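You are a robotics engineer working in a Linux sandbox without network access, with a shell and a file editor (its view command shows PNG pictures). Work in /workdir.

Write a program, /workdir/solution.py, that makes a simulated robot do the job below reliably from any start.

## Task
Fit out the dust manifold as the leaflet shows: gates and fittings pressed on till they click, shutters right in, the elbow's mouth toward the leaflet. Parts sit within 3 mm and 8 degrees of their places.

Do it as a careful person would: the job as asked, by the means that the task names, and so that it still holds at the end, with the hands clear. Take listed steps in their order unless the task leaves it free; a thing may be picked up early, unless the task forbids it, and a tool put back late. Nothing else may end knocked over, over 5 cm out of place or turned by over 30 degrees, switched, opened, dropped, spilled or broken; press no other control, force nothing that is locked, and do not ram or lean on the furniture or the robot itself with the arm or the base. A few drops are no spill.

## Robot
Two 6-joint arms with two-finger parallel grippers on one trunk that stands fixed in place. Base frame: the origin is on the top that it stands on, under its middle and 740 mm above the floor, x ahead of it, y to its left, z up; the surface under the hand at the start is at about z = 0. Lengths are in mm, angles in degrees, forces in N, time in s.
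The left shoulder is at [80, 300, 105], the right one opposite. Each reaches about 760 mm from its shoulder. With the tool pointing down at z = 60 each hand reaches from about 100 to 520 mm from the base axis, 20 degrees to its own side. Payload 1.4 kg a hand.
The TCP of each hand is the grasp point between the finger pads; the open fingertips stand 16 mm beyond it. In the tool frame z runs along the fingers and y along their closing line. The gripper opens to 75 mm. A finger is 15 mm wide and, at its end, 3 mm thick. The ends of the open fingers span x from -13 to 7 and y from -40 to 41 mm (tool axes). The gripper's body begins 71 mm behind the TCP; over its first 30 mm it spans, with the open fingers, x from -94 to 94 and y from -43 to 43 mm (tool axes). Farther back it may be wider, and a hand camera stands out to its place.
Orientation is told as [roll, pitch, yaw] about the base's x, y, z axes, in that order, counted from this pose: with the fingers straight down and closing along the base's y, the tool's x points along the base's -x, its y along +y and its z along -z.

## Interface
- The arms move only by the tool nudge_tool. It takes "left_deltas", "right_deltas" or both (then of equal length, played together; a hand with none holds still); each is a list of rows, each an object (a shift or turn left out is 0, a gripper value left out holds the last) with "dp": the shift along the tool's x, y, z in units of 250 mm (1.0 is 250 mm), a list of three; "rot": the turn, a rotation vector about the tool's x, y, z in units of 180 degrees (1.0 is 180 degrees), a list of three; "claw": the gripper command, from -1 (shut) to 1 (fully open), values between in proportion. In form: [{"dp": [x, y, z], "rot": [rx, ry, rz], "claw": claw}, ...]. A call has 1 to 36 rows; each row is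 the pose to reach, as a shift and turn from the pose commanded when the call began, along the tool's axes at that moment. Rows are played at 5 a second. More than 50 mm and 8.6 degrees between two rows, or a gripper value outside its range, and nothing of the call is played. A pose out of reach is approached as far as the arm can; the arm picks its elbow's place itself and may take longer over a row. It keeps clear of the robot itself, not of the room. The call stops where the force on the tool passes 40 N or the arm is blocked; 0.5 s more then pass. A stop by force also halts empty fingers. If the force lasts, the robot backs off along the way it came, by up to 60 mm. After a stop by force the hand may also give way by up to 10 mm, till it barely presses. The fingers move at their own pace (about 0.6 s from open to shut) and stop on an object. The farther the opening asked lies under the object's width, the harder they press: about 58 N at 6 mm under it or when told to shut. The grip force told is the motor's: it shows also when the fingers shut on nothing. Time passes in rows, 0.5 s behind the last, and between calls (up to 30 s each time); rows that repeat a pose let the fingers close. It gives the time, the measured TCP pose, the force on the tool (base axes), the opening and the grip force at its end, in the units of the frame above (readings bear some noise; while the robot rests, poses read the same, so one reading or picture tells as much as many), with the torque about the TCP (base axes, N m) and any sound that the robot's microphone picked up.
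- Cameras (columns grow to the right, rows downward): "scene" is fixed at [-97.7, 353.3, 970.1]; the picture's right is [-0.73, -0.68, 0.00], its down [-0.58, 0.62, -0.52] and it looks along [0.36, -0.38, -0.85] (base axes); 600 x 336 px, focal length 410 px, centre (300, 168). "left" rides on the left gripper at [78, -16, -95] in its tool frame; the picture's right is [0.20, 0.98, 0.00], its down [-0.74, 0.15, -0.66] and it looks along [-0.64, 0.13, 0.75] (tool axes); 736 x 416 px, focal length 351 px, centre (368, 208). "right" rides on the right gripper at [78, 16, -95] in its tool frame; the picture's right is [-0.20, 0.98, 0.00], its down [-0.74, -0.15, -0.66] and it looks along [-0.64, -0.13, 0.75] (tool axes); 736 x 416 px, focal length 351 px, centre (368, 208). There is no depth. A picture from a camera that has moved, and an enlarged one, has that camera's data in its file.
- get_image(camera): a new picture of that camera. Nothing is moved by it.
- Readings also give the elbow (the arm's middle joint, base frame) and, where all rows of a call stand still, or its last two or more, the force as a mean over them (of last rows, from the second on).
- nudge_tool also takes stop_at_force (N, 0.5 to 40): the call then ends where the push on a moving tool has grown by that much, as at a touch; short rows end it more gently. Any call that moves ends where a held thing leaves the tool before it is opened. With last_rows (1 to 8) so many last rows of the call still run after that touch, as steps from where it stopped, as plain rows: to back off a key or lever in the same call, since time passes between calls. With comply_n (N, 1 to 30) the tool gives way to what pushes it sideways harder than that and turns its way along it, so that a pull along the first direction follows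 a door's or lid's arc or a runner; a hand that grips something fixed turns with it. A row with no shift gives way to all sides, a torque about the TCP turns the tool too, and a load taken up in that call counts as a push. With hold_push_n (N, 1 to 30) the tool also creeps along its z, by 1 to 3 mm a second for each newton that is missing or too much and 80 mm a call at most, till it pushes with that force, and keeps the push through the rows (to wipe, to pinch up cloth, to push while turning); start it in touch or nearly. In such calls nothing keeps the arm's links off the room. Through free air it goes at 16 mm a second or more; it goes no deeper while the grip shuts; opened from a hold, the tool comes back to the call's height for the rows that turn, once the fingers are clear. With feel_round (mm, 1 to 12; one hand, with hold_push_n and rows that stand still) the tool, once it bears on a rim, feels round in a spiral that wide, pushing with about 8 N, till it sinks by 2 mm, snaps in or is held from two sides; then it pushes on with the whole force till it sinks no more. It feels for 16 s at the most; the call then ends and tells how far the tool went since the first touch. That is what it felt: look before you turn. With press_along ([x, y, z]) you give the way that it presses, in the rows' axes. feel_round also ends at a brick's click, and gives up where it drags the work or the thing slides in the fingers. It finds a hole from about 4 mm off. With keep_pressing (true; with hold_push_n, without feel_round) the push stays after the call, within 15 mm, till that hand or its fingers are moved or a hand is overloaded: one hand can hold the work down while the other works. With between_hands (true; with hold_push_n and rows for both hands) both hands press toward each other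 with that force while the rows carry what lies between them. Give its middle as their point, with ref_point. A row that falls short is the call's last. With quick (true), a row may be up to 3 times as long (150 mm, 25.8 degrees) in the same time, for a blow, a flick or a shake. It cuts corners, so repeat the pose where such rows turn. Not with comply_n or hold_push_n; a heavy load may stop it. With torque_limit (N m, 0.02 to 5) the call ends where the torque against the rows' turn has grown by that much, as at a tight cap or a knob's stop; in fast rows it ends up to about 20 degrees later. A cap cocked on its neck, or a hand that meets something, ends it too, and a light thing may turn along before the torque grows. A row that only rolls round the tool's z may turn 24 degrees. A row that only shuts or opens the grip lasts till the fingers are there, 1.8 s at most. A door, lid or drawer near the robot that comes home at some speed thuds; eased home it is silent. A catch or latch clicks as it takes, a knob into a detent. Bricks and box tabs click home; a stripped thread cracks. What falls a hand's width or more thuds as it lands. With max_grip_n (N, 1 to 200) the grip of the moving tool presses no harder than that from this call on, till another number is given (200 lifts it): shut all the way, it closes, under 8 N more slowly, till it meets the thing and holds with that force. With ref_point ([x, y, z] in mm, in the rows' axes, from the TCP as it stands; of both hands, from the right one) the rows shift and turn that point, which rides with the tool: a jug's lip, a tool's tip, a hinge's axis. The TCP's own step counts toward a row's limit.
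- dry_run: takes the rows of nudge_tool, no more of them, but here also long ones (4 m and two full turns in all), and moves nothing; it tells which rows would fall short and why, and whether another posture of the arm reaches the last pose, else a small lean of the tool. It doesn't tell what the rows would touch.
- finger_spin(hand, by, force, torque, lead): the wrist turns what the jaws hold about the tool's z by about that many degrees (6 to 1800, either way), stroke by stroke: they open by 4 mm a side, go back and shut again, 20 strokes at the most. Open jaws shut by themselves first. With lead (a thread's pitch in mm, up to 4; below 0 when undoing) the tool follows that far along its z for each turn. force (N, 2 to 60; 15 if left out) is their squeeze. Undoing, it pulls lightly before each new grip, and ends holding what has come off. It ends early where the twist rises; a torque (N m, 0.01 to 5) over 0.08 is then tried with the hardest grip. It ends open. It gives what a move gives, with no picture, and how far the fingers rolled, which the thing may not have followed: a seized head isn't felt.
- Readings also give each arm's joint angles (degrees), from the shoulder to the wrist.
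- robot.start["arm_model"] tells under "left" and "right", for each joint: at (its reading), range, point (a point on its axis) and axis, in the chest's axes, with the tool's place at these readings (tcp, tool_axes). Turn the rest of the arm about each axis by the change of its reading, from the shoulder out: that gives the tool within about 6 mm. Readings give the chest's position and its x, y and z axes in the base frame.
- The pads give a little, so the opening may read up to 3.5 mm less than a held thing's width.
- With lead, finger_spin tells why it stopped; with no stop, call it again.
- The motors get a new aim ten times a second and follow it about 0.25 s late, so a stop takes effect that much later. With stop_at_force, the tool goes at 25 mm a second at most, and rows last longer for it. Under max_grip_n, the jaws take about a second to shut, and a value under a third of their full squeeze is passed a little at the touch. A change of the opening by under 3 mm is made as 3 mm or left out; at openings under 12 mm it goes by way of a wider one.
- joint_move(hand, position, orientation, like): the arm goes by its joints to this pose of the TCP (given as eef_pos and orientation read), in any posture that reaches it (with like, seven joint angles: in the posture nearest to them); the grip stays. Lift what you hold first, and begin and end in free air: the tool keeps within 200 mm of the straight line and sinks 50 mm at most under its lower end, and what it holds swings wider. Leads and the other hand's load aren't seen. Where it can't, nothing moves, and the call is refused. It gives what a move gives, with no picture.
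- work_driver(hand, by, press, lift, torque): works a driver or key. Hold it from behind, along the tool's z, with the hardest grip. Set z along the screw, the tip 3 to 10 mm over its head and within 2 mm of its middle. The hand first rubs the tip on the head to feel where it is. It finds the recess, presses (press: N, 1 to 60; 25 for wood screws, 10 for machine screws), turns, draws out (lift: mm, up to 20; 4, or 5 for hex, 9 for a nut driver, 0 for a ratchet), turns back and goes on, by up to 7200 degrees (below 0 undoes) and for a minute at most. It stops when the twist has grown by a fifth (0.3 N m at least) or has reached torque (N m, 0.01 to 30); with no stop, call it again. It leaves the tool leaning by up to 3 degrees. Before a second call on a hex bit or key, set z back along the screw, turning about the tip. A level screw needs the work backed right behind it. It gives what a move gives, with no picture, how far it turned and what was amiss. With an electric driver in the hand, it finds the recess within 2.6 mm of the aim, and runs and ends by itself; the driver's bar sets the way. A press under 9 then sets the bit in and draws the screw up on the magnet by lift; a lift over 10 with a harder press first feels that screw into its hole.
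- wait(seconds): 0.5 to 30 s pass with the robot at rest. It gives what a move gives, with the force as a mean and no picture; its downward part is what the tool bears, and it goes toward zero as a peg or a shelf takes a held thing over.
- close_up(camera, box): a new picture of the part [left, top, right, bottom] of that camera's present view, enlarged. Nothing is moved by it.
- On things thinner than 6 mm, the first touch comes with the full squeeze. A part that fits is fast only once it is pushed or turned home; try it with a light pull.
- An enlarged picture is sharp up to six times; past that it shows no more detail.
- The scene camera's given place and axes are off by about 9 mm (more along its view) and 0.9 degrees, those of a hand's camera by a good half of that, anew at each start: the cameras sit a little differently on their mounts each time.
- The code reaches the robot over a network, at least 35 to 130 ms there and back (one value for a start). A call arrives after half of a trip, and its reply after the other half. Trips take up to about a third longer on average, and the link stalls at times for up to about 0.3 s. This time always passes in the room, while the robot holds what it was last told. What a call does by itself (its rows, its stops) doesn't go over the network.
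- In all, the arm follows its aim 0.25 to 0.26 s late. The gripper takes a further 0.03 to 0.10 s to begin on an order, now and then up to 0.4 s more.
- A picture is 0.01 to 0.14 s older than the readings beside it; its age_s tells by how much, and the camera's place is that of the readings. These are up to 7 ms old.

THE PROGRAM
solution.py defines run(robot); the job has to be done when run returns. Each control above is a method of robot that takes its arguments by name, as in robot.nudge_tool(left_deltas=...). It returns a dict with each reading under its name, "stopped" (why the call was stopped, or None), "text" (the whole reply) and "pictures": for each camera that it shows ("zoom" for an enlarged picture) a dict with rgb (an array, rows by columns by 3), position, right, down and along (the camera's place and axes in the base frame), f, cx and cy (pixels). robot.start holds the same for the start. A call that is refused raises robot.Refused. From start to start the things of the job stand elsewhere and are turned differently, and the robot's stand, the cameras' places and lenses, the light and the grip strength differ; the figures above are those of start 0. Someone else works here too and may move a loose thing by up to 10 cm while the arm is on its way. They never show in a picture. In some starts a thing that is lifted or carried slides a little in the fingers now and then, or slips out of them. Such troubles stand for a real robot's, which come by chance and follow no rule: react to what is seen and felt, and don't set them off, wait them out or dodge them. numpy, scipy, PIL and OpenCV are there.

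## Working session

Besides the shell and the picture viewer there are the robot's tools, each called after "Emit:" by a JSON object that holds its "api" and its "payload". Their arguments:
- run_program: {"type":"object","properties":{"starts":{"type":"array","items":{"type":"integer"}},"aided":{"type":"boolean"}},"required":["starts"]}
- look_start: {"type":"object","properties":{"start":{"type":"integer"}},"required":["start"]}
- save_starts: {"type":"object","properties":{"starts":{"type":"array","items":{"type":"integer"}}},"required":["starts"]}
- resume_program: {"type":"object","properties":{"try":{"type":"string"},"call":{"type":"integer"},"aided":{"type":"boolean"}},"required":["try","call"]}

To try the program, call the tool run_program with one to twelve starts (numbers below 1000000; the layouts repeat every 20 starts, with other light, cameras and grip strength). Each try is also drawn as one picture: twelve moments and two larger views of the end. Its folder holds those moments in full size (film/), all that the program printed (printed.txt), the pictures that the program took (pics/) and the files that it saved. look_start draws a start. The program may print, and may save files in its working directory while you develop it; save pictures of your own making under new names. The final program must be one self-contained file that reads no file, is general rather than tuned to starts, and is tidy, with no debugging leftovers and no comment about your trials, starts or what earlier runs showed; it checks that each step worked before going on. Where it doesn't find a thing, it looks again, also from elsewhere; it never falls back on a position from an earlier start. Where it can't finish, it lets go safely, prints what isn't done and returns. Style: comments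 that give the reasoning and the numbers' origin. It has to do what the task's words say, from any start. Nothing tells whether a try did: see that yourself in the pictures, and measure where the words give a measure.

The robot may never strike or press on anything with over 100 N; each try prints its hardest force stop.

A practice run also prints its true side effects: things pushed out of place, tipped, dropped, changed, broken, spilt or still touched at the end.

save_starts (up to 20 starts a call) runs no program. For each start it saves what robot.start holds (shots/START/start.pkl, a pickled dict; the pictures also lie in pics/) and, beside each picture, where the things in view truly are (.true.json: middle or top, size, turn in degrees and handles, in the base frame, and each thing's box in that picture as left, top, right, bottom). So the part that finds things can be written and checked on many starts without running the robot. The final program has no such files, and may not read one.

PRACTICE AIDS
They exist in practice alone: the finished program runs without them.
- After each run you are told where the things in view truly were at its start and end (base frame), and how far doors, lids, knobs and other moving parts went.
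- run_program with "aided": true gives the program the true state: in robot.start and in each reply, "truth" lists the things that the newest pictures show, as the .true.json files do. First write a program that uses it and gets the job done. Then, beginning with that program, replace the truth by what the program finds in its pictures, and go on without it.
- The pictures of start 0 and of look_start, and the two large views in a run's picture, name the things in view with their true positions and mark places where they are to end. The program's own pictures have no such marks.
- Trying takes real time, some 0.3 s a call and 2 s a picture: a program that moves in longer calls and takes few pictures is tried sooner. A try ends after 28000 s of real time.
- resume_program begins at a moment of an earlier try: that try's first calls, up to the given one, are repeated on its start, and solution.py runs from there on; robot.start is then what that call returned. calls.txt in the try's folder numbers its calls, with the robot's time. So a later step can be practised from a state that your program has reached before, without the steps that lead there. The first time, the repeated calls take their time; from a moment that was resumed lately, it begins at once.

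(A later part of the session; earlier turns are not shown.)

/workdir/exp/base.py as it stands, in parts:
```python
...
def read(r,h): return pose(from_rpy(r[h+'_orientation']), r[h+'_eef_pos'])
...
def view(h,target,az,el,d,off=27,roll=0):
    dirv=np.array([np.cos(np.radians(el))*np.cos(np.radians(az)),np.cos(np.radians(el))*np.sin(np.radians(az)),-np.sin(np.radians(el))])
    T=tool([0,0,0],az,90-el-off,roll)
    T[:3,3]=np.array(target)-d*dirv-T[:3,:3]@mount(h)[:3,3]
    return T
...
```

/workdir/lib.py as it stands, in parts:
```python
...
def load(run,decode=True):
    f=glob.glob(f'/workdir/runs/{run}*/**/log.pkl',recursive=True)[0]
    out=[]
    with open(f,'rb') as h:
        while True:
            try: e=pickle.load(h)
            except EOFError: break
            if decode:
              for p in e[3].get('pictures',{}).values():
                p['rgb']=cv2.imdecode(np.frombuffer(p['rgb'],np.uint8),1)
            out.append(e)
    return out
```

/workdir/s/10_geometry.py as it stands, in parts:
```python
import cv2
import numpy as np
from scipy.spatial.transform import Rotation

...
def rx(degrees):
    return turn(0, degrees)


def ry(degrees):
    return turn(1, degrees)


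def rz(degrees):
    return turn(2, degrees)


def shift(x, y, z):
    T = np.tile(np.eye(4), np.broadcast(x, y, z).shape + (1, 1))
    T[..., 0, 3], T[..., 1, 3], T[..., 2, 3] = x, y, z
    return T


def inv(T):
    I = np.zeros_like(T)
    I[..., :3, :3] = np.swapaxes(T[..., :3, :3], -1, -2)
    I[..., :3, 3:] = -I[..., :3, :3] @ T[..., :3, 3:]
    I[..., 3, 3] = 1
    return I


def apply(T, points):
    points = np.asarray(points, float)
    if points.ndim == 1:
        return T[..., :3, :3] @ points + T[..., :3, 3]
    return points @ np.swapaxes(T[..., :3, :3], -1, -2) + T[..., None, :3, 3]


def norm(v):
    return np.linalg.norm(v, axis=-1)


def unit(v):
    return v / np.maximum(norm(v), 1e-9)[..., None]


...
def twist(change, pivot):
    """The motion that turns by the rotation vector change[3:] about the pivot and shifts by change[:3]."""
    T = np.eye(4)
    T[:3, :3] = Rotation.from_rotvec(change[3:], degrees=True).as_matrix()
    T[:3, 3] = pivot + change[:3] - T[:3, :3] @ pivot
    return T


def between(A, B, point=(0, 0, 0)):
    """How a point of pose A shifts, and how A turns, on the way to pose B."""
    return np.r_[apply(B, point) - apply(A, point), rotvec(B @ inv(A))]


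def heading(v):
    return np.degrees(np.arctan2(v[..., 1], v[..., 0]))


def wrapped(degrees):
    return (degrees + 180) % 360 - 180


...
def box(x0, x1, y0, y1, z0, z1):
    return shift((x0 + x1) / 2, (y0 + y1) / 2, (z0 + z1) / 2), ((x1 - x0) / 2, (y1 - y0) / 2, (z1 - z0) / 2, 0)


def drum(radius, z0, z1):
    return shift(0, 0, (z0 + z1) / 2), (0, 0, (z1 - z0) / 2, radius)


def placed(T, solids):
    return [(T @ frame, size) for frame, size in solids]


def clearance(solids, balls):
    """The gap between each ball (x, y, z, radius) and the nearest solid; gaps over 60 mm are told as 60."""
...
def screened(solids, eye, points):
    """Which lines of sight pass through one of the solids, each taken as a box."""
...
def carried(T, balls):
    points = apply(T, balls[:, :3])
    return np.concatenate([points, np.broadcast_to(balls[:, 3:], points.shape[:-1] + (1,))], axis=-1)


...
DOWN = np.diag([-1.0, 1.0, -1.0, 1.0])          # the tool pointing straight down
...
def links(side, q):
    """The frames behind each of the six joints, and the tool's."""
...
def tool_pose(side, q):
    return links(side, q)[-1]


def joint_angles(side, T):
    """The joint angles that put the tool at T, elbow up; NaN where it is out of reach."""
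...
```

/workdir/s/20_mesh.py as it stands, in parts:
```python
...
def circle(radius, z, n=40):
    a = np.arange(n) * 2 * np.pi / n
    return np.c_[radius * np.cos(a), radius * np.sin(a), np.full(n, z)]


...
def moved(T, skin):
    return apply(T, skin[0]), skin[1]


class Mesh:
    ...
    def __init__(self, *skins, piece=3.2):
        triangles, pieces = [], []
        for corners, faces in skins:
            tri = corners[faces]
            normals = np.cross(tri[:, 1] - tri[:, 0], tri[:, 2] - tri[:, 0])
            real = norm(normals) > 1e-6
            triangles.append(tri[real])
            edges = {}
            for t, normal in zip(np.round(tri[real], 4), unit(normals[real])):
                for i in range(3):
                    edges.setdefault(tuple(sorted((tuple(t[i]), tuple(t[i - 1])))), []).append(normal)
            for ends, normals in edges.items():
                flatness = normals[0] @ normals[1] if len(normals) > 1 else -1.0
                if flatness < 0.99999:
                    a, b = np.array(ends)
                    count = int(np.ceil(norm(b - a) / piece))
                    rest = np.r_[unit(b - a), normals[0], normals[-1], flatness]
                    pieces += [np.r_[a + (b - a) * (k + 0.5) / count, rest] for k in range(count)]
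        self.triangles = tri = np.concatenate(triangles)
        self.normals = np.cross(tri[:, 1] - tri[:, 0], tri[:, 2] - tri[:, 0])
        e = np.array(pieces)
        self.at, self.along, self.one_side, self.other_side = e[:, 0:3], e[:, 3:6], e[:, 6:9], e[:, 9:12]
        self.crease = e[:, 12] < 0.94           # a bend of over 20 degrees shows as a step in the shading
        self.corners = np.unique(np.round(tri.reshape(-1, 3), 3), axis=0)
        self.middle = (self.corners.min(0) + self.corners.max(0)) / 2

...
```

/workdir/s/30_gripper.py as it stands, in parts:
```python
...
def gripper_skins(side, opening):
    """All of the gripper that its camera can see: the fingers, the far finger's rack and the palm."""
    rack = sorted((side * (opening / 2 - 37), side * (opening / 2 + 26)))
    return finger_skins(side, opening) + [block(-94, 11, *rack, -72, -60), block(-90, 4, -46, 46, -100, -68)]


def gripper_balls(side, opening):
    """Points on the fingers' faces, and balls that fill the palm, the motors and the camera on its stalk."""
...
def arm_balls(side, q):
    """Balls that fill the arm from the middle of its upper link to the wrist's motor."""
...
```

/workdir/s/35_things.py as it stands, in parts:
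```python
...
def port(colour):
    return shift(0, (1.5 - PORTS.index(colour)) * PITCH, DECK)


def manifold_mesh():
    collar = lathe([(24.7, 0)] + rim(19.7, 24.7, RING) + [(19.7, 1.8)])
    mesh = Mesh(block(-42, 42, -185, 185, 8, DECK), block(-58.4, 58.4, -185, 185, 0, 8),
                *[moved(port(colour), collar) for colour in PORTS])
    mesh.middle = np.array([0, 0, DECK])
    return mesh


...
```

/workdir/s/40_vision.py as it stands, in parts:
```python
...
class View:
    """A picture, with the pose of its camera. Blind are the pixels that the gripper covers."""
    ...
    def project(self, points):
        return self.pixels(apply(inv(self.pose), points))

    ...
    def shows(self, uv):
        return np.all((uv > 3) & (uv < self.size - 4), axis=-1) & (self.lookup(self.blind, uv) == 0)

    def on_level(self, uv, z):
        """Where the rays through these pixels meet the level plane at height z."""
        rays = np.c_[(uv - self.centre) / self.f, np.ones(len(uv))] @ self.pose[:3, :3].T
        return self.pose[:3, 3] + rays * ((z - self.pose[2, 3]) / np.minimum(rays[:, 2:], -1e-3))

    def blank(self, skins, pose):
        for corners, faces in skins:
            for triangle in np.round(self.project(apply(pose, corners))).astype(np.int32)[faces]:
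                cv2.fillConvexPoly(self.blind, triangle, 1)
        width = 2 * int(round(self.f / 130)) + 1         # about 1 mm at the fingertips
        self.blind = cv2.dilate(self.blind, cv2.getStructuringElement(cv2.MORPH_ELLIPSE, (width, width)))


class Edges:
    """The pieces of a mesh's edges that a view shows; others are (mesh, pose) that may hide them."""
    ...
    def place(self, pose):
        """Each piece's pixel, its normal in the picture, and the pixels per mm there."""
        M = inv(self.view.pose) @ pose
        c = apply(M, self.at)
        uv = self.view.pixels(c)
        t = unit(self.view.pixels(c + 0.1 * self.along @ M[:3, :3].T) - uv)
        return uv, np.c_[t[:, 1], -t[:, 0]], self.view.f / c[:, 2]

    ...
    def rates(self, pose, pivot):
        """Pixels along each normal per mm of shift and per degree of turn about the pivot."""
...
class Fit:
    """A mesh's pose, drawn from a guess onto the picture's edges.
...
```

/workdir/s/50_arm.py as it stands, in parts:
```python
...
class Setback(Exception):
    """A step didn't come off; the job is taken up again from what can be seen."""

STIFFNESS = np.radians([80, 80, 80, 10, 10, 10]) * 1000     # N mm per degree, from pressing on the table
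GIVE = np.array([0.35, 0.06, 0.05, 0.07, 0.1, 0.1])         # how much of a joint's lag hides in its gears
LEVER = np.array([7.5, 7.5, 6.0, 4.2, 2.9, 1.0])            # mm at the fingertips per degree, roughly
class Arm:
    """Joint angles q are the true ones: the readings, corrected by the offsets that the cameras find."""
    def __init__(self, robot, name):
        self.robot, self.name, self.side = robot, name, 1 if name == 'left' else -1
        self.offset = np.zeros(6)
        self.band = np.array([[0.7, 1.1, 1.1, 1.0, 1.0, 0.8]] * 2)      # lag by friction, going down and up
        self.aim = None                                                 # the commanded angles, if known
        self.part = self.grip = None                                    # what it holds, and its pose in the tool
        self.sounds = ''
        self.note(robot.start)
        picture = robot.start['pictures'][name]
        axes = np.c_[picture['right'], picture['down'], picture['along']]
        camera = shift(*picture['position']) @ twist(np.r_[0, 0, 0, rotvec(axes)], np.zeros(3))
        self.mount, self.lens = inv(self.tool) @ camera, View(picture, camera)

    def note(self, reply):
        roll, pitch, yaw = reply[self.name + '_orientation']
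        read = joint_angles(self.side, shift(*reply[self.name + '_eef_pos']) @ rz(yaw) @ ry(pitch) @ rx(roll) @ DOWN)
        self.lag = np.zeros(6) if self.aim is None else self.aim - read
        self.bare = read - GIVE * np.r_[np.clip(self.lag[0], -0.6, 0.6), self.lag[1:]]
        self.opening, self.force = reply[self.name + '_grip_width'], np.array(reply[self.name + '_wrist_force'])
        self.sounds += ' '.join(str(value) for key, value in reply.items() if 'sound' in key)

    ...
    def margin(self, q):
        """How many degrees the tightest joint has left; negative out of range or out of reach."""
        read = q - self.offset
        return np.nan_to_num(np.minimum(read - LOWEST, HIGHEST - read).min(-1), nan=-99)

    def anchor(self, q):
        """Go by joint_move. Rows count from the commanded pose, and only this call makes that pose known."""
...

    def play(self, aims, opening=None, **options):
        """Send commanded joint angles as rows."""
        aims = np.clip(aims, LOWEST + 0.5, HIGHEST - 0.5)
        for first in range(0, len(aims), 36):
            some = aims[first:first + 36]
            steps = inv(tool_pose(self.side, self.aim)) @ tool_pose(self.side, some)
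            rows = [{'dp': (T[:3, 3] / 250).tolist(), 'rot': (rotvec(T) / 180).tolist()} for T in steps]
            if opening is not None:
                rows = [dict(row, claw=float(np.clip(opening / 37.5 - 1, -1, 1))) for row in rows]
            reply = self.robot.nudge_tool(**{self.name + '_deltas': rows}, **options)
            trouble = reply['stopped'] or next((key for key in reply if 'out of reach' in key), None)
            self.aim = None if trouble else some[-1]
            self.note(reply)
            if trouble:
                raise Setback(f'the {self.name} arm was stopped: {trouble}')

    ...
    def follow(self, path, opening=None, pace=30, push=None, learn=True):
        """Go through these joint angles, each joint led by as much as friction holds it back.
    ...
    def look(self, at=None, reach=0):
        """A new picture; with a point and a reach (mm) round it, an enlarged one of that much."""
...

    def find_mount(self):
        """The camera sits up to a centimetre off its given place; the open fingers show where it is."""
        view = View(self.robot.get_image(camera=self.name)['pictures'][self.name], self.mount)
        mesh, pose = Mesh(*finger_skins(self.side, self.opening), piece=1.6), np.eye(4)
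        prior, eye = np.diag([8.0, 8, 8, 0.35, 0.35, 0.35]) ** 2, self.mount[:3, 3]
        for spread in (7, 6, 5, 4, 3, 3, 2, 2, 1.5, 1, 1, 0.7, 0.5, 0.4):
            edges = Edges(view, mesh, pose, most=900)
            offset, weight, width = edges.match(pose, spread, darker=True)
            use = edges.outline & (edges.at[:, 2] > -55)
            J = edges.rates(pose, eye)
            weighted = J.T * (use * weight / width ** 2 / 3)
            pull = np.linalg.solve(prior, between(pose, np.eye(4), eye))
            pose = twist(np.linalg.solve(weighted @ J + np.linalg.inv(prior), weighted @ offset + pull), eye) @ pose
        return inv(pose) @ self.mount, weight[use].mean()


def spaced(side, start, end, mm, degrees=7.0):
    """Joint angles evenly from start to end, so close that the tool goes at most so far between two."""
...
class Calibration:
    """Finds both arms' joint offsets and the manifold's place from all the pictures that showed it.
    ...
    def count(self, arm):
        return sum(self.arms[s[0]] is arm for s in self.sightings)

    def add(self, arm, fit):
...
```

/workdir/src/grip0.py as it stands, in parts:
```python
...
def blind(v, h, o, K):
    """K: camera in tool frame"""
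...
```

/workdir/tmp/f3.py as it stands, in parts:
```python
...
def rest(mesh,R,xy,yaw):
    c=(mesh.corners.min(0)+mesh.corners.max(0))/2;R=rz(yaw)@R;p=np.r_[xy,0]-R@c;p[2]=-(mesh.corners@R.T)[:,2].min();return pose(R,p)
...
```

```bash
cd /workdir && cat >> s/30_gripper.py <<'E'
def arm_solids(side, q):
    """Boxes round an arm: its foot and upper link, which its own hand can meet, and the rest."""
    _, upper, fore, wrist, _, _, tool = links(side, q)
    near = placed(shift(60, 300 * side, 0), [drum(52, 0, 140), box(-50, 50, -105, 105, 0, 25)])
    near += placed(upper, [box(-40, 40, -50, 50, -40, 300)])
    far = placed(fore, [box(-35, 280, -45, 45, -35, 100)]) + placed(wrist, [box(-40, 105, -45, 45, -115, 35)])
    return near, far + placed(tool, [box(-100, 20, -62, 62, -205, 16), box(20, 105, -40, 40, -125, -85)])


E
cat > s/60_table.py <<'E'
# ---------------------------------------------------------------------------------------------
# What stands on the table, and ways for the arms past it.

HOME = np.array([25.0, -15, 85, 75, 0, 0])      # high and drawn in, the hand over the table's near corner
TRUNK = [drum(60, 0, 80), box(-260, 30, -35, 35, 0, 800)]
MANIFOLD = [box(-42, 42, -185, 185, 0, DECK), box(-58.4, 58.4, -185, 185, 0, 8), box(-26, 26, -230, -185, 0, DECK)]
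LEAFLET = placed(shift(80, 0, 0) @ ry(30), [box(0, 130, -245, 245, -60, 335)])     # with room for how it may stand
UNSEEN = [box(430, 900, -520, 400, 0, 290), box(0, 900, -700, 700, 0, 70)]         # until the manifold is found
CRUISE, BERTH = 65.0, 18.0                      # least height and clearance on the way from place to place


class Part:
    """A loose part. Its pose is None while it isn't known; its seat is its place on the manifold."""

    def __init__(self, kind, colour, seat=None):
        self.kind, self.colour, self.seat = kind, colour, seat
        self.pose, self.fitted = None, False

    def __str__(self):
        return f'{self.colour} {self.kind.name}'


class Table:
    def __init__(self, arms, calibration, parts):
        self.arms, self.calibration, self.parts = arms, calibration, parts
        self.random = np.random.default_rng(0)

    @property
    def manifold(self):
        return self.calibration.manifold

    def pose_of(self, part):
        return self.manifold @ part.seat if part.fitted else part.pose

    def standing(self, without=()):
        held = [arm.part for arm in self.arms]
        return [part for part in self.parts if part not in held and part not in without and self.pose_of(part) is not None]

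    def fixtures(self):
        if not self.calibration.sightings:
            return TRUNK + UNSEEN
        collars = [solid for colour in PORTS for solid in placed(port(colour), [drum(24.7, 0, RING)])]
        return TRUNK + placed(self.manifold, MANIFOLD + LEAFLET + collars)

    def solids(self, arm, without=(), parked=False):
        """All that this arm could meet; parked tells that the other arm will have gone home by then."""
        other = self.arms[arm is self.arms[0]]
        near, far = arm_solids(other.side, home(other) if parked else other.q)
        parts = [solid for part in self.standing(without) for solid in placed(self.pose_of(part), part.kind.solids)]
        return self.fixtures() + near + far + parts

    def gaps(self, arm, qs, hand, solids, floor=0.0):
        """At each of these joint angles, how far the arm and the balls on its hand stay from everything."""
        qs = np.atleast_2d(qs)
        riding = carried(tool_pose(arm.side, qs), hand)
        balls = np.concatenate([riding, arm_balls(arm.side, qs)], axis=1)
        own = [clearance(arm_solids(arm.side, q)[0], r).min() - 10 for q, r in zip(qs, riding)]
        return np.min([clearance(solids, balls).min(1), (balls[..., 2] - balls[..., 3]).min(1) - floor, own], axis=0)

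    def route(self, arm, goal):
        """Joint angles to pass on the way to goal: up, across and down again. None if there is no way."""
        hand, solids, start = hand_balls(arm), self.solids(arm), arm.q

        def clear(a, b, least, floor=0.0):
            return self.gaps(arm, spaced(arm.side, a, b, 14), hand, solids, floor).min() >= least

        def ways_up(q):
            # Turning the shoulder alone lifts the hand nearly straight, and never runs the wrist into its stop.
            least = min(self.gaps(arm, q, hand, solids)[0], 8) - 1.5
            radius = max(norm(tool_pose(arm.side, q)[:2, 3] - (60, 300 * arm.side)), 200)
            ups = [q - (0, np.degrees(rise / radius), 0, 0, 0, 0) for rise in (0, 35, 70, 110, 170)]
            return [up for up in ups if arm.margin(up) > -2 and clear(up, up, BERTH, CRUISE - BERTH) and clear(q, up, least)]

        if norm(between(arm.tool, tool_pose(arm.side, goal))[:3]) < 60 and np.abs(goal - start).max() < 25:
            if clear(start, goal, min(self.gaps(arm, [start, goal], hand, solids).min(), 8) - 1.5):
                return [goal]
        leaving, arriving = ways_up(start), ways_up(goal)
        pairs = sorted(((i + j, i, j) for i in range(len(leaving)) for j in range(len(arriving))))
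        for _, i, j in pairs:
            if clear(leaving[i], arriving[j], BERTH, CRUISE - BERTH):
                return [leaving[i], arriving[j], goal]
        for _ in range(40 if pairs else 0):
            a, b = leaving[self.random.integers(len(leaving))], arriving[self.random.integers(len(arriving))]
            via = (a + b) / 2 + self.random.normal((0, -15, -5, 0, 0, 0), (15, 15, 20, 20, 20, 20))
            if arm.margin(via) > 3 and clear(a, via, BERTH, CRUISE - BERTH) and clear(via, b, BERTH, CRUISE - BERTH):
                return [a, via, b, goal]
        return None

    def go(self, arm, goal):
        """Move there if there is a way. The arm halts at each bend, for its lag would cut the corner."""
        route = self.route(arm, goal)
        for q in route or []:
            if norm((q - arm.q) * LEVER) > 4:
                arm.follow([q], learn=False)
        return route is not None

    def lookouts(self, arm, targets, distances, steepest=90, flattest=45, count=2500):
        """Joint angles, drawn at random, that turn the camera to one of the targets from a safe place."""
        def draw(low, high):
            return self.random.uniform(low, high, count)
        at = targets[self.random.integers(len(targets), size=count)]
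        # The gripper fills the picture's lower middle, so the target is put 12 degrees over the centre.
        camera = (shift(*at.T) @ rz(draw(-180, 180)) @ ry(90 - draw(flattest, steepest)) @ rx(180) @ rz(draw(-180, 180))
                  @ shift(0, 0, -draw(*distances)) @ rx(-12))
        tools = camera @ inv(arm.mount)
        qs = joint_angles(arm.side, tools)
        inside = (np.abs(tools[:, 1, 3]) < 580) & (tools[:, 0, 3] > 90) & (tools[:, 2, 3] > CRUISE + 25)
        return qs[inside & (arm.margin(qs) > 4)]

    def in_sight(self, arm, qs, points, reach=0.0, solids=None):
        """Which points the camera would show from each of qs, with reach mm of the table round them."""
        cameras = tool_pose(arm.side, qs) @ arm.mount
        lens, seen = arm.lens_now(), True
        for step in [(0, 0, 0)] + [(reach, 0, 0), (-reach, 0, 0), (0, reach, 0), (0, -reach, 0)] * (reach > 0):
            c = apply(inv(cameras), points + step)
            seen = seen & (c[..., 2] > 60) & lens.shows(lens.pixels(c))
        if solids is not None:
            for row, q, camera in zip(seen, qs, cameras):
                row[row] = ~screened(solids + arm_solids(arm.side, q)[0], camera[:3, 3], points[row])
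        return seen


def home(arm):
    return HOME * (arm.side, 1, 1, 1, 1, 1)


def hand_balls(arm):
    balls = gripper_balls(arm.side, arm.opening)
    return balls if arm.part is None else np.r_[balls, carried(arm.grip, arm.part.kind.balls)]


E
python3 - <<'E'
import re
p='/workdir/s/50_arm.py';t=open(p).read()
t=t.replace("""        self.mount, self.lens = inv(self.tool) @ camera, View(picture, camera)
""","""        self.mount, self.lens = inv(self.tool) @ camera, View(picture, camera)
""")
t=t.replace("""    def find_mount(self):""","""    def lens_now(self):
        \"\"\"A view without a new picture, to tell which pixels the gripper and its load leave free.\"\"\"
        self.lens.pose, self.lens.blind[:] = self.mount, 0
        load = [] if self.part is None else [moved(self.grip, self.part.kind.mesh.skin)]
        self.lens.blank(gripper_skins(self.side, self.opening) + load, np.eye(4))
        return self.lens

    def find_mount(self):""")
open(p,'w').write(t)
p='/workdir/s/20_mesh.py';t=open(p).read()
t=t.replace("""        self.middle = (self""","""        self.skin = tri.reshape(-1, 3), np.arange(3 * len(tri)).reshape(-1, 3)
        self.middle = (self""")
open(p,'w').write(t)
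E
cat > s/45_manifold.py <<'E'
# ---------------------------------------------------------------------------------------------
# Finding the manifold by its four coloured collars.

HUES = {'red': (0, 12, 0.45), 'yellow': (48, 9, 0.6), 'green': (130, 35, 0.35), 'blue': (218, 25, 0.4)}     # hue, +-, least saturation
COLLARS = np.array([apply(port(colour), (0, 0, 0.6 * RING)) for colour in PORTS])


def collar_blobs(view, colour):
    """The middles of the patches of this colour that are about as large as a collar would be."""
    hue, width, least = HUES[colour]
    h, s, v = cv2.split(cv2.cvtColor(view.image / 255, cv2.COLOR_RGB2HSV))
    mask = (np.abs(wrapped(h - hue)) < width) & (s > least) & (v > 0.08) & (view.blind == 0)
    found = []
    for outline in cv2.findContours(mask.astype(np.uint8), cv2.RETR_EXTERNAL, cv2.CHAIN_APPROX_NONE)[0]:
        middle, sides, _ = cv2.minAreaRect(outline)
        point = view.on_level(np.array([middle]), COLLARS[0, 2])[0]
        scale = apply(inv(view.pose), point)[2] / view.f
        if 38 < max(sides) * scale < 72 and min(sides) * scale > 25:
            found.append((np.array(middle), point))
    return found


def find_manifold(view, mesh):
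    """The manifold's fit in a view whose camera may be off by centimetres and degrees, or None."""
    blobs = [collar_blobs(view, colour) for colour in PORTS]
    best, row, guess = 2, None, None
    for i, j in ((0, 3), (0, 2), (1, 3)):
        for (_, a), (_, b) in itertools.product(blobs[i], blobs[j]):
            step = (b - a) / (j - i)
            if abs(norm(step) - PITCH) < 15 and abs(wrapped(heading(step) + 90)) < 30:
                misses = [min(((norm(point - a - (k - i) * step), k, uv) for uv, point in blobs[k]),
                              key=lambda m: m[0], default=(99, k, None)) for k in range(4)]
                merit = sum(1 - miss / 60 for miss, _, _ in misses if miss < 15)
                if merit > best:
                    best, row = merit, [(k, uv) for miss, k, uv in misses if miss < 15]
                    guess = shift(*(a + (1.5 - i) * step)[:2], 0) @ rz(heading(step) + 90)
    if row is None:
        return None
    which, pixels = [k for k, _ in row], np.array([uv for _, uv in row])
    pivot = apply(guess, COLLARS.mean(0))

    def misfit(change):
        return np.r_[(view.project(apply(twist(change, pivot) @ guess, COLLARS[which])) - pixels).ravel() / 1.5,
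                     change / (30, 30, 30, 4, 4, 4)]
    guess = twist(least_squares(misfit, np.zeros(6), loss='soft_l1').x, pivot) @ guess
    # Collars in a row don't tell the roll about that row, so several rolls are tried.
    starts = [guess @ twist(np.array([0, 0, 0, 0, roll, 0.0]), COLLARS.mean(0)) for roll in (0, -3.5, 3.5, -7, 7)]
    fits = [Fit(view, mesh, guess, (8, 8, 8, 6, 6, 4), (3, 2, 1.4, 1, 0.7, 0.5, 0.4), start=start) for start in starts]
    return max(fits, key=lambda fit: fit.score)


E
python3 - <<'E'
p='/workdir/s/10_geometry.py';t=open(p).read()
t=t.replace("import cv2\nimport numpy as np\n","import itertools\n\nimport cv2\nimport numpy as np\nfrom scipy.optimize import least_squares\n")
open(p,'w').write(t)
E
cat > dl.py <<'E'
# development: load the library and helpers
import glob,pickle,time,os,sys,json
for f in sorted(glob.glob('/workdir/s/*.py')): exec(compile(open(f).read(),f,'exec'))
np.set_printoptions(precision=2,suppress=True,linewidth=170)
def load(run,decode=True):
    f=sorted(glob.glob(f'/workdir/runs/{run}*/**/log.pkl',recursive=True))[0];out=[]
    with open(f,'rb') as h:
        while True:
            try: e=pickle.load(h)
            except EOFError: break
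            if decode:
              for p in e[3].get('pictures',{}).values(): p['rgb']=cv2.imdecode(np.frombuffer(p['rgb'],np.uint8),1)
            out.append(e)
    return out
def draw(view,items,k=1,flip=True):
    im=cv2.resize(np.clip(view.image,0,255).astype(np.uint8),None,fx=k,fy=k,interpolation=cv2.INTER_CUBIC)
    for n,it in enumerate(items):
        m,P=it[:2];col=it[2] if len(it)>2 else (255,0,255)
        e=Edges(view,m,P,[(a[0],a[1]) for j,a in enumerate(items) if j!=n] if len(items)<4 else (),most=3000)
        for u in (e.place(P)[0]+.5)*k-.5 if len(e.at) else []: cv2.circle(im,tuple(np.round(u*16).astype(int).tolist()),10,col,-1,cv2.LINE_AA,4)
    return np.ascontiguousarray(im[::-1,::-1]) if flip else im
def label(im,text): return cv2.putText(np.ascontiguousarray(im),text,(4,14),0,.45,(255,0,255),1,cv2.LINE_AA)
def save(ims,path='/workdir/tmp/m.png',cols=2,w=None):
    if w: ims=[cv2.resize(i,(w,int(i.shape[0]*w/i.shape[1])),interpolation=cv2.INTER_AREA) for i in ims]
    H=max(i.shape[0] for i in ims);W=max(i.shape[1] for i in ims);R=-(-len(ims)//cols);M=np.zeros((H*R,W*min(cols,len(ims)),3),np.uint8)
    for k,i in enumerate(ims): M[k//cols*H:k//cols*H+i.shape[0],k%cols*W:k%cols*W+i.shape[1]]=i
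    cv2.imwrite(path,M[:,:,::-1])
def euler(T): return np.r_[T[:3,3],Rotation.from_matrix(T[:3,:3]).as_euler('xyz',degrees=True)]
E
cat > tmp/t2.py <<'E'
exec(open('/workdir/dl.py').read())
class R: pass
mesh=manifold_mesh();ims=[]
for run in ('008',):
    L=load(run);r=R();r.start=L[0][3];r.get_image=lambda camera:r.start
    arms=[Arm(r,h) for h in ('left','right')]
    for a in arms: a.mount=a.find_mount()[0]
    for n,name,kw,rep in L:
        if 'left_eef_pos' in rep:
            for a in arms: a.note(rep)
        if name=='get_image' and kw['camera']!='scene':
            a=arms[kw['camera']=='right'];r.get_image=lambda camera:rep
            v=a.look();t=time.time();f=find_manifold(v,mesh)
            print(n,a.name,None if f is None else (round(f.score,2),f.count,euler(f.pose)),round(time.time()-t,1))
E
python3 tmp/t2.py; python3 -c "
exec(open('/workdir/dl.py').read())
print(euler(tool_pose(1,HOME)@DOWN))"
```

```text
4 left None 0.0
7 left None 0.0
10 left None 0.0
13 left None 0.0
15 left (np.float64(0.43), 417, array([ 413.96, -103.89,   -6.3 ,    0.13,    1.36,   -1.26])) 0.4
17 left (np.float64(0.17), 439, array([ 418.  , -104.77,   -1.32,    1.75,   -2.71,    3.44])) 0.4
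19 left (np.float64(0.45), 440, array([ 413.28, -104.99,    4.23,   -1.13,    0.61,   -1.23])) 0.5
21 left None 0.0
23 left (np.float64(0.45), 457, array([ 411.  , -102.02,   -3.7 ,   -0.14,    1.5 ,   -1.61])) 0.6
25 left (np.float64(0.4), 455, array([ 417.16, -101.89,   -5.16,   -0.38,   -0.36,   -1.4 ])) 0.6
27 left (np.float64(0.25), 407, array([402.84, -99.32,   3.51,   1.12,   2.61,   2.75])) 0.4
29 left None 0.0
31 left (np.float64(0.43), 436, array([ 413.84, -105.93,    3.29,   -1.12,    0.62,   -1.43])) 0.5
33 left (np.float64(0.47), 434, array([ 415.99, -104.67,    1.13,   -1.08,    0.55,   -1.84])) 0.3
35 left (np.float64(0.48), 434, array([ 415.26, -105.59,    2.23,   -1.36,    0.63,   -1.92])) 0.4
37 left (np.float64(0.5), 434, array([ 418.68, -102.64,    1.34,   -1.18,    0.61,   -1.35])) 0.3
39 left (np.float64(0.45), 433, array([ 416.3 , -106.85,   10.86,   -1.71,   -0.01,   -0.87])) 0.4
41 left (np.float64(0.32), 430, array([ 424.12, -123.56,    4.59,   -3.16,   -0.43,   -2.58])) 0.4
43 left (np.float64(0.3), 447, array([ 421.28, -118.78,    0.  ,   -3.35,   -0.5 ,   -3.38])) 0.3
45 left (np.float64(0.43), 431, array([ 411.03, -107.68,    3.47,   -1.02,    0.53,   -1.72])) 0.5
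47 left (np.float64(0.42), 433, array([ 410.44, -108.38,    3.65,   -1.17,    0.75,   -1.81])) 0.6
49 left (np.float64(0.43), 432, array([ 414.  , -104.92,    2.57,   -0.92,    0.5 ,   -1.26])) 0.5
51 left (np.float64(0.49), 424, array([ 416.17, -104.82,    4.72,   -1.6 ,    0.51,   -1.45])) 0.5
53 left (np.float64(0.38), 452, array([ 424.32, -105.08,  -13.31,   -1.46,    0.69,   -2.11])) 0.3
55 left (np.float64(0.45), 426, array([ 417.33, -102.25,    0.94,   -0.71,    0.63,   -1.7 ])) 0.4
57 left (np.float64(0.24), 442, array([ 420.19, -103.92,    0.93,   -0.35,   -0.3 ,   -3.82])) 0.6
59 left (np.float64(0.46), 445, array([ 413.31, -105.89,    2.82,   -1.4 ,    1.09,   -1.8 ])) 0.6
61 left (np.float64(0.46), 444, array([ 416.65, -103.37,    1.53,   -1.21,    1.02,   -1.42])) 0.5
63 left None 0.0
65 left None 0.0
67 left (np.float64(0.47), 410, array([ 420.11, -100.5 ,   -0.04,   -0.72,    0.91,   -1.64])) 0.5
69 left (np.float64(0.45), 442, array([416.35, -99.86,  -0.39,  -0.55,   1.6 ,  -1.6 ])) 0.4
71 left (np.float64(0.45), 442, array([ 416.19, -100.09,    0.13,   -0.72,    1.74,   -1.5 ])) 0.4
73 left (np.float64(0.44), 444, array([419.07, -97.64,  -0.47,  -0.61,   1.64,  -1.08])) 0.4
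75 left (np.float64(0.49), 440, array([ 418.71, -101.9 ,    2.56,   -1.33,    0.95,   -1.31])) 0.7
77 left (np.float64(0.49), 443, array([ 417.43, -101.24,    2.13,   -1.23,    0.98,   -1.31])) 0.8
79 left (np.float64(0.47), 412, array([ 416.66, -101.7 ,    0.46,   -0.61,    1.08,   -1.48])) 0.6
81 left (np.float64(0.46), 439, array([ 412.81, -104.44,    0.06,   -0.91,    1.23,   -1.19])) 0.7
83 left (np.float64(0.46), 443, array([ 409.99, -106.58,    0.2 ,   -0.92,    1.17,   -1.7 ])) 0.7
85 left (np.float64(0.46), 437, array([ 413.81, -103.41,   -0.99,   -0.61,    1.01,   -1.16])) 0.7
87 left (np.float64(0.5), 434, array([ 418.18, -101.75,    1.31,   -1.24,    1.04,   -1.34])) 0.8
89 left None 0.0
92 right None 0.0
95 right None 0.0
98 right None 0.0
101 right None 0.0
103 right (np.float64(0.4), 438, array([420.35, -93.25,   3.21,   2.49,  -0.4 ,  -2.58])) 0.8
105 right (np.float64(0.41), 433, array([420.22, -92.62,   2.49,   2.87,  -0.95,  -2.37])) 0.5
107 right (np.float64(0.42), 445, array([426.41, -97.57,   6.83,   1.88,  -0.39,  -2.98])) 0.7
109 right (np.float64(0.42), 424, array([ 426.82, -101.73,    9.5 ,    1.72,    0.15,   -2.18])) 0.5
111 right (np.float64(0.44), 419, array([ 426.5 , -101.87,    8.72,    1.78,    0.12,   -2.11])) 0.6
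113 right (np.float64(0.42), 417, array([425.27, -99.14,   9.87,   1.74,   0.  ,  -1.69])) 0.5
115 right (np.float64(0.43), 431, array([418.92, -91.97,   3.55,   3.08,  -0.26,  -2.38])) 0.4
117 right (np.float64(0.45), 452, array([418.52, -95.78,   2.87,   1.91,   0.64,  -2.83])) 0.8
119 right None 0.0
121 right (np.float64(0.43), 436, array([419.62, -98.45,   3.21,   1.31,   0.82,  -2.33])) 0.5
123 right (np.float64(0.44), 431, array([419.44, -98.83,   3.36,   1.22,   0.91,  -2.31])) 0.5
125 right (np.float64(0.4), 433, array([418.61, -96.54,   3.66,   1.01,   0.68,  -2.11])) 0.6
127 right (np.float64(0.46), 412, array([421.87, -99.36,   5.79,   1.66,   0.52,  -2.38])) 0.7
129 right (np.float64(0.44), 442, array([422.2 , -95.19,   4.36,   1.55,   0.06,  -2.54])) 0.8
131 right None 0.0
133 right None 0.0
135 right (np.float64(0.31), 436, array([426.46, -89.07,  -0.59,   3.47,  -0.08,  -1.56])) 0.4
137 right (np.float64(0.43), 430, array([418.73, -93.41,   5.71,   2.52,   0.47,  -1.72])) 0.4
139 right (np.float64(0.4), 401, array([422.18, -93.47,   6.97,   3.23,  -1.02,  -2.08])) 0.4
141 right (np.float64(0.42), 446, array([427.51, -96.63,   6.49,   2.33,  -1.01,  -2.78])) 0.5
143 right (np.float64(0.31), 453, array([430.  , -92.35,   3.73,   2.79,   0.32,  -2.25])) 0.8
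145 right (np.float64(0.46), 422, array([422.78, -93.82,   8.  ,   2.62,  -0.38,  -2.1 ])) 0.6
147 right (np.float64(0.46), 424, array([423.65, -97.79,   6.95,   2.37,  -0.23,  -2.51])) 0.6
149 right (np.float64(0.46), 420, array([422.53, -94.17,   7.48,   2.55,  -0.34,  -1.9 ])) 0.6
151 right (np.float64(0.44), 442, array([426.69, -97.72,   5.45,   1.74,  -0.4 ,  -2.96])) 0.8
153 right None 0.0
155 right (np.float64(0.41), 432, array([417.7 , -91.88,   1.57,   2.95,  -0.25,  -2.06])) 0.5
157 right None 0.0
159 right None 0.0
161 right (np.float64(0.46), 448, array([420.07, -90.98,   2.03,   2.08,   0.19,  -2.28])) 0.4
163 right (np.float64(0.42), 407, array([416.81, -92.15,   2.55,   3.45,  -0.34,  -2.09])) 0.5
165 right (np.float64(0.41), 427, array([ 428.27, -104.95,    6.23,    0.91,    0.07,   -2.77])) 0.5
167 right (np.float64(0.45), 448, array([417.38, -92.09,   1.61,   2.84,  -0.27,  -2.51])) 0.4
169 right None 0.0
171 right None 0.0
173 right None 0.0
175 right (np.float64(0.49), 436, array([428.13, -97.57,   4.09,   1.96,  -1.74,  -2.89])) 0.5
177 right (np.float64(0.43), 417, array([416.33, -92.75,  -1.28,   3.51,  -0.56,  -2.17])) 0.4
[298.51 411.22 278.1   -0.   -35.    25.  ]
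```

```bash
cd /workdir && cat > tmp/t2.py <<'E'
exec(open('/workdir/dl.py').read())
class R: pass
mesh=manifold_mesh();ims=[]
for run in ('008',):
    L=load(run);r=R();r.start=L[0][3];r.get_image=lambda camera:r.start
    arms=[Arm(r,h) for h in ('left','right')]
    for a in arms: a.mount=a.find_mount()[0]
    for n,name,kw,rep in L:
        if 'left_eef_pos' in rep:
            for a in arms: a.note(rep)
        if name=='get_image' and n in (17,27,41,57,135,37):
            a=arms[kw['camera']=='right'];r.get_image=lambda camera:rep
            v=a.look();t=time.time();f=find_manifold(v,mesh)
            ims.append(label(draw(v,[(mesh,f.pose)]),f'{n} {f.score:.2f}'))
save(ims)
E
python3 tmp/t2.py
```

```text
(no output)
```

View /workdir/tmp/m.png

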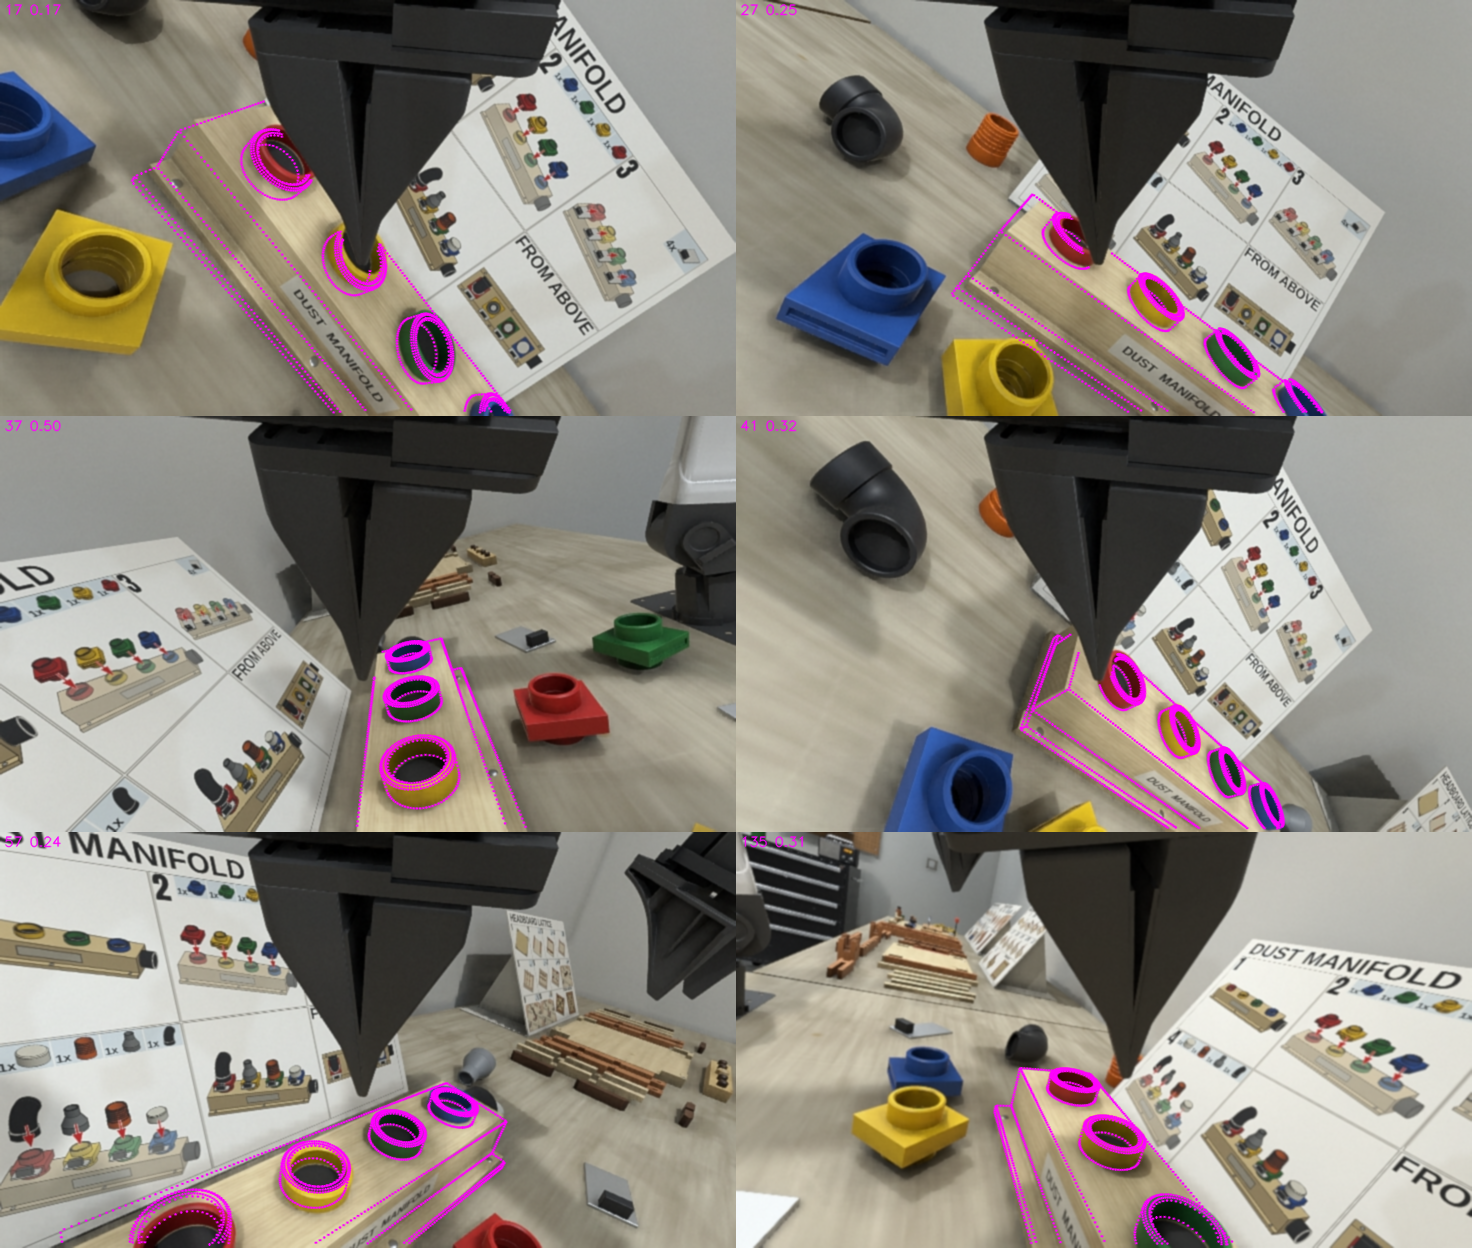

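```bash
cd /workdir && cat >> s/40_vision.py <<'E'
def best_fit(view, mesh, guess, doubt, spreads, others=(), starts=(None,), hops=4):
    """The best of several fits. Rims and chamfers lie side by side, and a single fit may settle on the wrong one."""
    fit = max((Fit(view, mesh, guess, doubt, spreads, others, start) for start in starts), key=lambda f: f.score)
    random = np.random.default_rng(0)
    for _ in range(hops if fit.count else 0):
        # Each hop moves the edges by about 1.5 mm, most of all in ways that the picture leaves loose.
        pivot = apply(fit.pose, mesh.middle)
        J = fit.edges.rates(fit.pose, pivot) / fit.edges.place(fit.pose)[2][:, None]
        looseness = np.linalg.inv(J.T @ J / len(J) * 6 / 1.5 ** 2 + np.diag(np.asarray(doubt, float) ** -2))
        start = twist(np.linalg.cholesky(looseness) @ random.normal(size=6), pivot) @ fit.pose
        fit = max(fit, Fit(view, mesh, guess, doubt, (1.1, 0.8, 0.55, 0.4), others, start), key=lambda f: f.score)
    return fit


E
python3 - <<'E'
p='/workdir/s/45_manifold.py';t=open(p).read()
t=t.replace("""    fits = [Fit(view, mesh, guess, (8, 8, 8, 6, 6, 4), (3, 2, 1.4, 1, 0.7, 0.5, 0.4), start=start) for start in starts]
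    return max(fits, key=lambda fit: fit.score)
""","""    return best_fit(view, mesh, guess, (8, 8, 8, 6, 6, 4), (3, 2, 1.4, 1, 0.7, 0.5, 0.4), starts=starts, hops=12)
""")
t=t.replace("""        if 38 < max(sides) * scale < 72 and min(sides) * scale > 25:""","""        whole = view.shows(outline[:, 0] + 2 * unit(outline[:, 0] - middle)).mean() > 0.92
        if whole and 38 < max(sides) * scale < 72 and min(sides) * scale > 25:""")
open(p,'w').write(t)
E
cat > tmp/t2.py <<'E'
exec(open('/workdir/dl.py').read())
class R: pass
mesh=manifold_mesh();ims=[]
for run in ('008',):
    L=load(run);r=R();r.start=L[0][3];r.get_image=lambda camera:r.start
    arms=[Arm(r,h) for h in ('left','right')]
    for a in arms: a.mount=a.find_mount()[0]
    for n,name,kw,rep in L:
        if 'left_eef_pos' in rep:
            for a in arms: a.note(rep)
        if name=='get_image' and kw['camera']!='scene':
            a=arms[kw['camera']=='right'];r.get_image=lambda camera:rep
            v=a.look();t=time.time();f=find_manifold(v,mesh)
            print(n,None if f is None else float(round(f.score,2)),end='; ')
E
python3 tmp/t2.py
```

```text
4 None; 7 None; 10 None; 13 None; 15 0.43; 17 None; 19 0.45; 21 None; 23 None; 25 None; 27 None; 29 None; 31 0.44; 33 0.48; 35 0.48; 37 0.5; 39 0.47; 41 None; 43 None; 45 0.45; 47 0.43; 49 0.43; 51 0.49; 53 None; 55 0.45; 57 0.48; 59 0.47; 61 0.47; 63 None; 65 None; 67 0.47; 69 0.45; 71 0.45; 73 0.45; 75 None; 77 0.49; 79 0.47; 81 0.47; 83 0.46; 85 0.47; 87 0.5; 89 None; 92 None; 95 None; 98 None; 101 None; 103 0.4; 105 0.41; 107 0.43; 109 0.44; 111 0.44; 113 0.42; 115 0.43; 117 0.45; 119 None; 121 0.43; 123 0.44; 125 0.44; 127 0.46; 129 0.45; 131 None; 133 None; 135 None; 137 None; 139 None; 141 0.42; 143 0.41; 145 0.46; 147 None; 149 0.47; 151 0.44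; 153 None; 155 0.41; 157 None; 159 None; 161 None; 163 0.42; 165 0.42; 167 None; 169 None; 171 None; 173 None; 175 None; 177 0.43; 
```

```bash
cd /workdir && cat > s/70_scout.py <<'E'
# ---------------------------------------------------------------------------------------------
# Looking round: first for the manifold, which also calibrates the arms, then for the parts.

def grid(x0, x1, y0, y1, step, z=0.0):
    return np.array([(x, y, z) for x in np.arange(x0, x1 + 1, step) for y in np.arange(y0, y1 + 1, step)])


class Scout(Table):
    def __init__(self, arms, parts):
        super().__init__(arms, Calibration(arms), parts)
        self.mesh = manifold_mesh()

    def go_home(self, arm):
        if norm((arm.q - home(arm)) * LEVER) > 40 and not self.go(arm, home(arm)):
            raise Setback(f'the {arm.name} arm finds no way home')

    def go_to_best(self, arm, qs, merits):
        """Move to the best of these joint angles that is clear of everything and has a way to it."""
        self.go_home(self.other(arm))
        hand, solids = hand_balls(arm), self.solids(arm)
        order = [i for i in np.argsort(-merits)[:60] if merits[i] > 0]
        roomy = (qs[i] for i in order if self.gaps(arm, qs[i], hand, solids, CRUISE - BERTH)[0] > BERTH + 12)
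        return any(self.go(arm, q) for q in itertools.islice(roomy, 6))

    def calibrate(self):
        """Show the manifold to each camera from several postures, as unlike each other as can be."""
        for attempt in range(8):
            arm = self.arms[attempt // 2 % 2]
            if not self.calibration.sightings:
                region = grid(340, 520, -420, 280, 60, DECK)
                qs = self.lookouts(arm, region, (380, 520), flattest=35)
                if self.go_to_best(arm, qs, self.in_sight(arm, qs, region).mean(1) * self.random.uniform(0.7, 1, len(qs))):
                    self.sight_manifold(arm)
        if not self.calibration.sightings:
            raise Hopeless('the manifold was not found')
        for arm in self.arms:
            tried = [s[1] for s in self.calibration.sightings if self.arms[s[0]] is arm] or [home(arm)]
            while self.calibration.count(arm) < 5 and len(tried) < 12:
                collars = apply(self.manifold, COLLARS)
                qs = self.lookouts(arm, collars[1:3], (230, 440), flattest=38, count=5000)
                qs = qs[self.in_sight(arm, qs, collars, 45, self.solids(arm, parked=True)[len(self.fixtures()):]).all(1)]
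                unlike = norm((qs[:, None] - np.array(tried)) * (1, 1, 1, 1, 1, 0.5)).min(1)
                far = norm((tool_pose(arm.side, qs) @ arm.mount)[:, :3, 3] - collars.mean(0))
                if self.go_to_best(arm, qs, unlike / far):
                    self.sight_manifold(arm)
                tried.append(arm.q)
            if self.calibration.count(arm) < 3:
                raise Hopeless(f'the {arm.name} camera could not be calibrated')

    def sight_manifold(self, arm):
        fit = find_manifold(arm.look(), self.mesh)
        if fit and fit.score > 0.33:
            self.calibration.add(arm, fit)

    def search(self, wanted):
        """Look over the table, piece by piece, till wanted() is content or all of it has been seen."""
        cells = grid(20, 700, -580, 580, 40, 15.0) + (0, self.manifold[1, 3], 0)
        cells = cells[(np.abs(cells[:, 1]) < 720) & (clearance(self.fixed_ground(), np.c_[cells, np.zeros(len(cells))]) > 20)]
        for _ in range(16):
            if wanted() or len(cells) < 4:
                break
            offers = []
            for arm in self.arms:
                qs = self.lookouts(arm, cells, (280, 430), flattest=55)
                qs = qs[np.argsort(-self.covers(arm, qs, cells).sum(1))[:60]]
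                merits = self.covers(arm, qs, cells, self.solids(arm, self.parts, parked=True)).sum(1)
                offers.append((merits.max(initial=0) * (1 if norm(arm.q - home(arm)) < 10 else 1.5), arm, qs, merits))
            _, arm, qs, merits = max(offers, key=lambda offer: offer[0])
            if self.go_to_best(arm, qs, merits):
                self.notice(arm, arm.look())
                cells = cells[~self.covers(arm, arm.q[None], cells, self.solids(arm, self.parts))[0]]
        return wanted()

    def fixed_ground(self):
        feet = [solid for arm in self.arms for solid in arm_solids(arm.side, home(arm))[0][:2]]
        return self.fixtures() + feet

    def covers(self, arm, qs, cells, solids=None):
        """Which cells the camera would show whole, from near enough and steeply enough to tell the parts."""
        sight = (tool_pose(arm.side, qs) @ arm.mount)[:, None, :3, 3] - cells
        return self.in_sight(arm, qs, cells, 40, solids) & (norm(sight) < 520) & (sight[..., 2] > 0.6 * norm(sight))

    def notice(self, arm, view):
        pass


E
python3 - <<'E'
p='/workdir/s/60_table.py';t=open(p).read()
t=t.replace("""        other = self.arms[arm is self.arms[0]]
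""","""        other = self.other(arm)
""")
t=t.replace("""    def pose_of(self, part):""","""    def other(self, arm):
        return self.arms[arm is self.arms[0]]

    def pose_of(self, part):""")
open(p,'w').write(t)
p='/workdir/s/50_arm.py';t=open(p).read()
t=t.replace("""STIFFNESS = """,'''class Hopeless(Exception):
    """The job cannot go on."""


STIFFNESS = ''',1)
t=t.replace("""    def play(self""",'''    def wake(self, q):
        """Rise from the starting pose, go to q, and find the camera's mount against two backgrounds."""
        mounts = [self.find_mount()]
        self.robot.nudge_tool(**{self.name + '_deltas': [{'dp': [0, 0, -0.14]}] * 3})
        self.anchor(q)
        self.mount = max(mounts + [self.find_mount()], key=lambda found: found[1])[0]

    def play(self''')
open(p,'w').write(t)
E
mkdir -p d && cat > d/dev.py <<'E'
import pickle as _pickle, time as _time
np.set_printoptions(precision=2, suppress=True, linewidth=170)
class Rec:
    def __init__(s, robot):
        s._r = robot; s.start = robot.start; s.Refused = robot.Refused; s.n = 0; s.truth = robot.start.get('truth'); s.t = 0
        s.f = open('log.pkl', 'wb'); s.put('start', {}, robot.start)
    def put(s, name, kw, r):
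        r = dict(r); r.pop('text', None) if name != 'dry_run' and not r.get('stopped') else None
        if 'pictures' in r:
            r['pictures'] = {c: dict(p, rgb=cv2.imencode('.png', p['rgb'])[1].tobytes()) for c, p in r['pictures'].items()}
        _pickle.dump((s.n, name, kw, r), s.f); s.f.flush()
    def note(s, tag, **kw):
        _pickle.dump((s.n, 'note:' + tag, kw, {}), s.f); s.f.flush()
    def __getattr__(s, name):
        fn = getattr(s._r, name)
        def call(**kw):
            s.n += 1
            r = fn(**kw); s.put(name, kw, r)
            s.truth = r.get('truth', s.truth); s.t = r.get('time_s', s.t)
            for k, v in r.items():
                if 'sound' in k or 'heard' in k or 'out of reach' in k or (k == 'stopped' and v): print(f'  [{s.n}] {k}: {v}')
            return r
        return call
def euler(T): return np.r_[T[:3, 3], Rotation.from_matrix(T[:3, :3]).as_euler('xyz', degrees=True)]
_look = Arm.look
def _look2(self, at=None, reach=0):
    v = _look(self, at, reach); v.n = self.robot.n
    self.robot.note('look', arm=self.name, camera=v.pose, tool=self.tool, opening=self.opening, bare=self.bare, offset=self.offset, grip=self.grip, part=str(self.part))
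    return v
Arm.look = _look2
_add = Calibration.add
def _add2(self, arm, fit):
    before = between(fit.pose, self.manifold, (0, 0, DECK)) if self.sightings else 0
    _add(self, arm, fit)
    P = arm.tool @ arm.mount @ inv(fit.view.pose) @ fit.pose
    print(f'[{arm.robot.n}] sight {arm.name} {fit.score:.2f} q', np.round(arm.q), 'miss', before, '->', between(P, self.manifold, (0, 0, DECK)))
    arm.robot.note('calib', values=self.values.copy(), mounts=self.mounts, manifold=self.manifold)
Calibration.add = _add2
E
cat > d/survey.py <<'E'
def run(robot):
    robot = Rec(robot); t0 = _time.time()
    arms = [Arm(robot, n) for n in ('left', 'right')]
    for a in arms: a.wake(home(a))
    S = Scout(arms, [])
    S.calibrate()
    print('values', S.calibration.values, _time.time() - t0)
    robot.note('search')
    S.search(lambda: False)
    print('done', robot.n, robot.t, _time.time() - t0, _time.process_time())
E
cat > build.sh <<'E'
#!/bin/bash
# usage: build.sh [dev files...]   (no args: final build)
cd /workdir
cat s/*.py > solution.py
for f in "$@"; do cat d/$f.py >> solution.py; done
python3 -m py_compile solution.py && wc solution.py
E
chmod +x build.sh; ./build.sh dev survey
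cat > d/fake.py <<'E'
E
```

```text
 1169  7741 58398 solution.py
```

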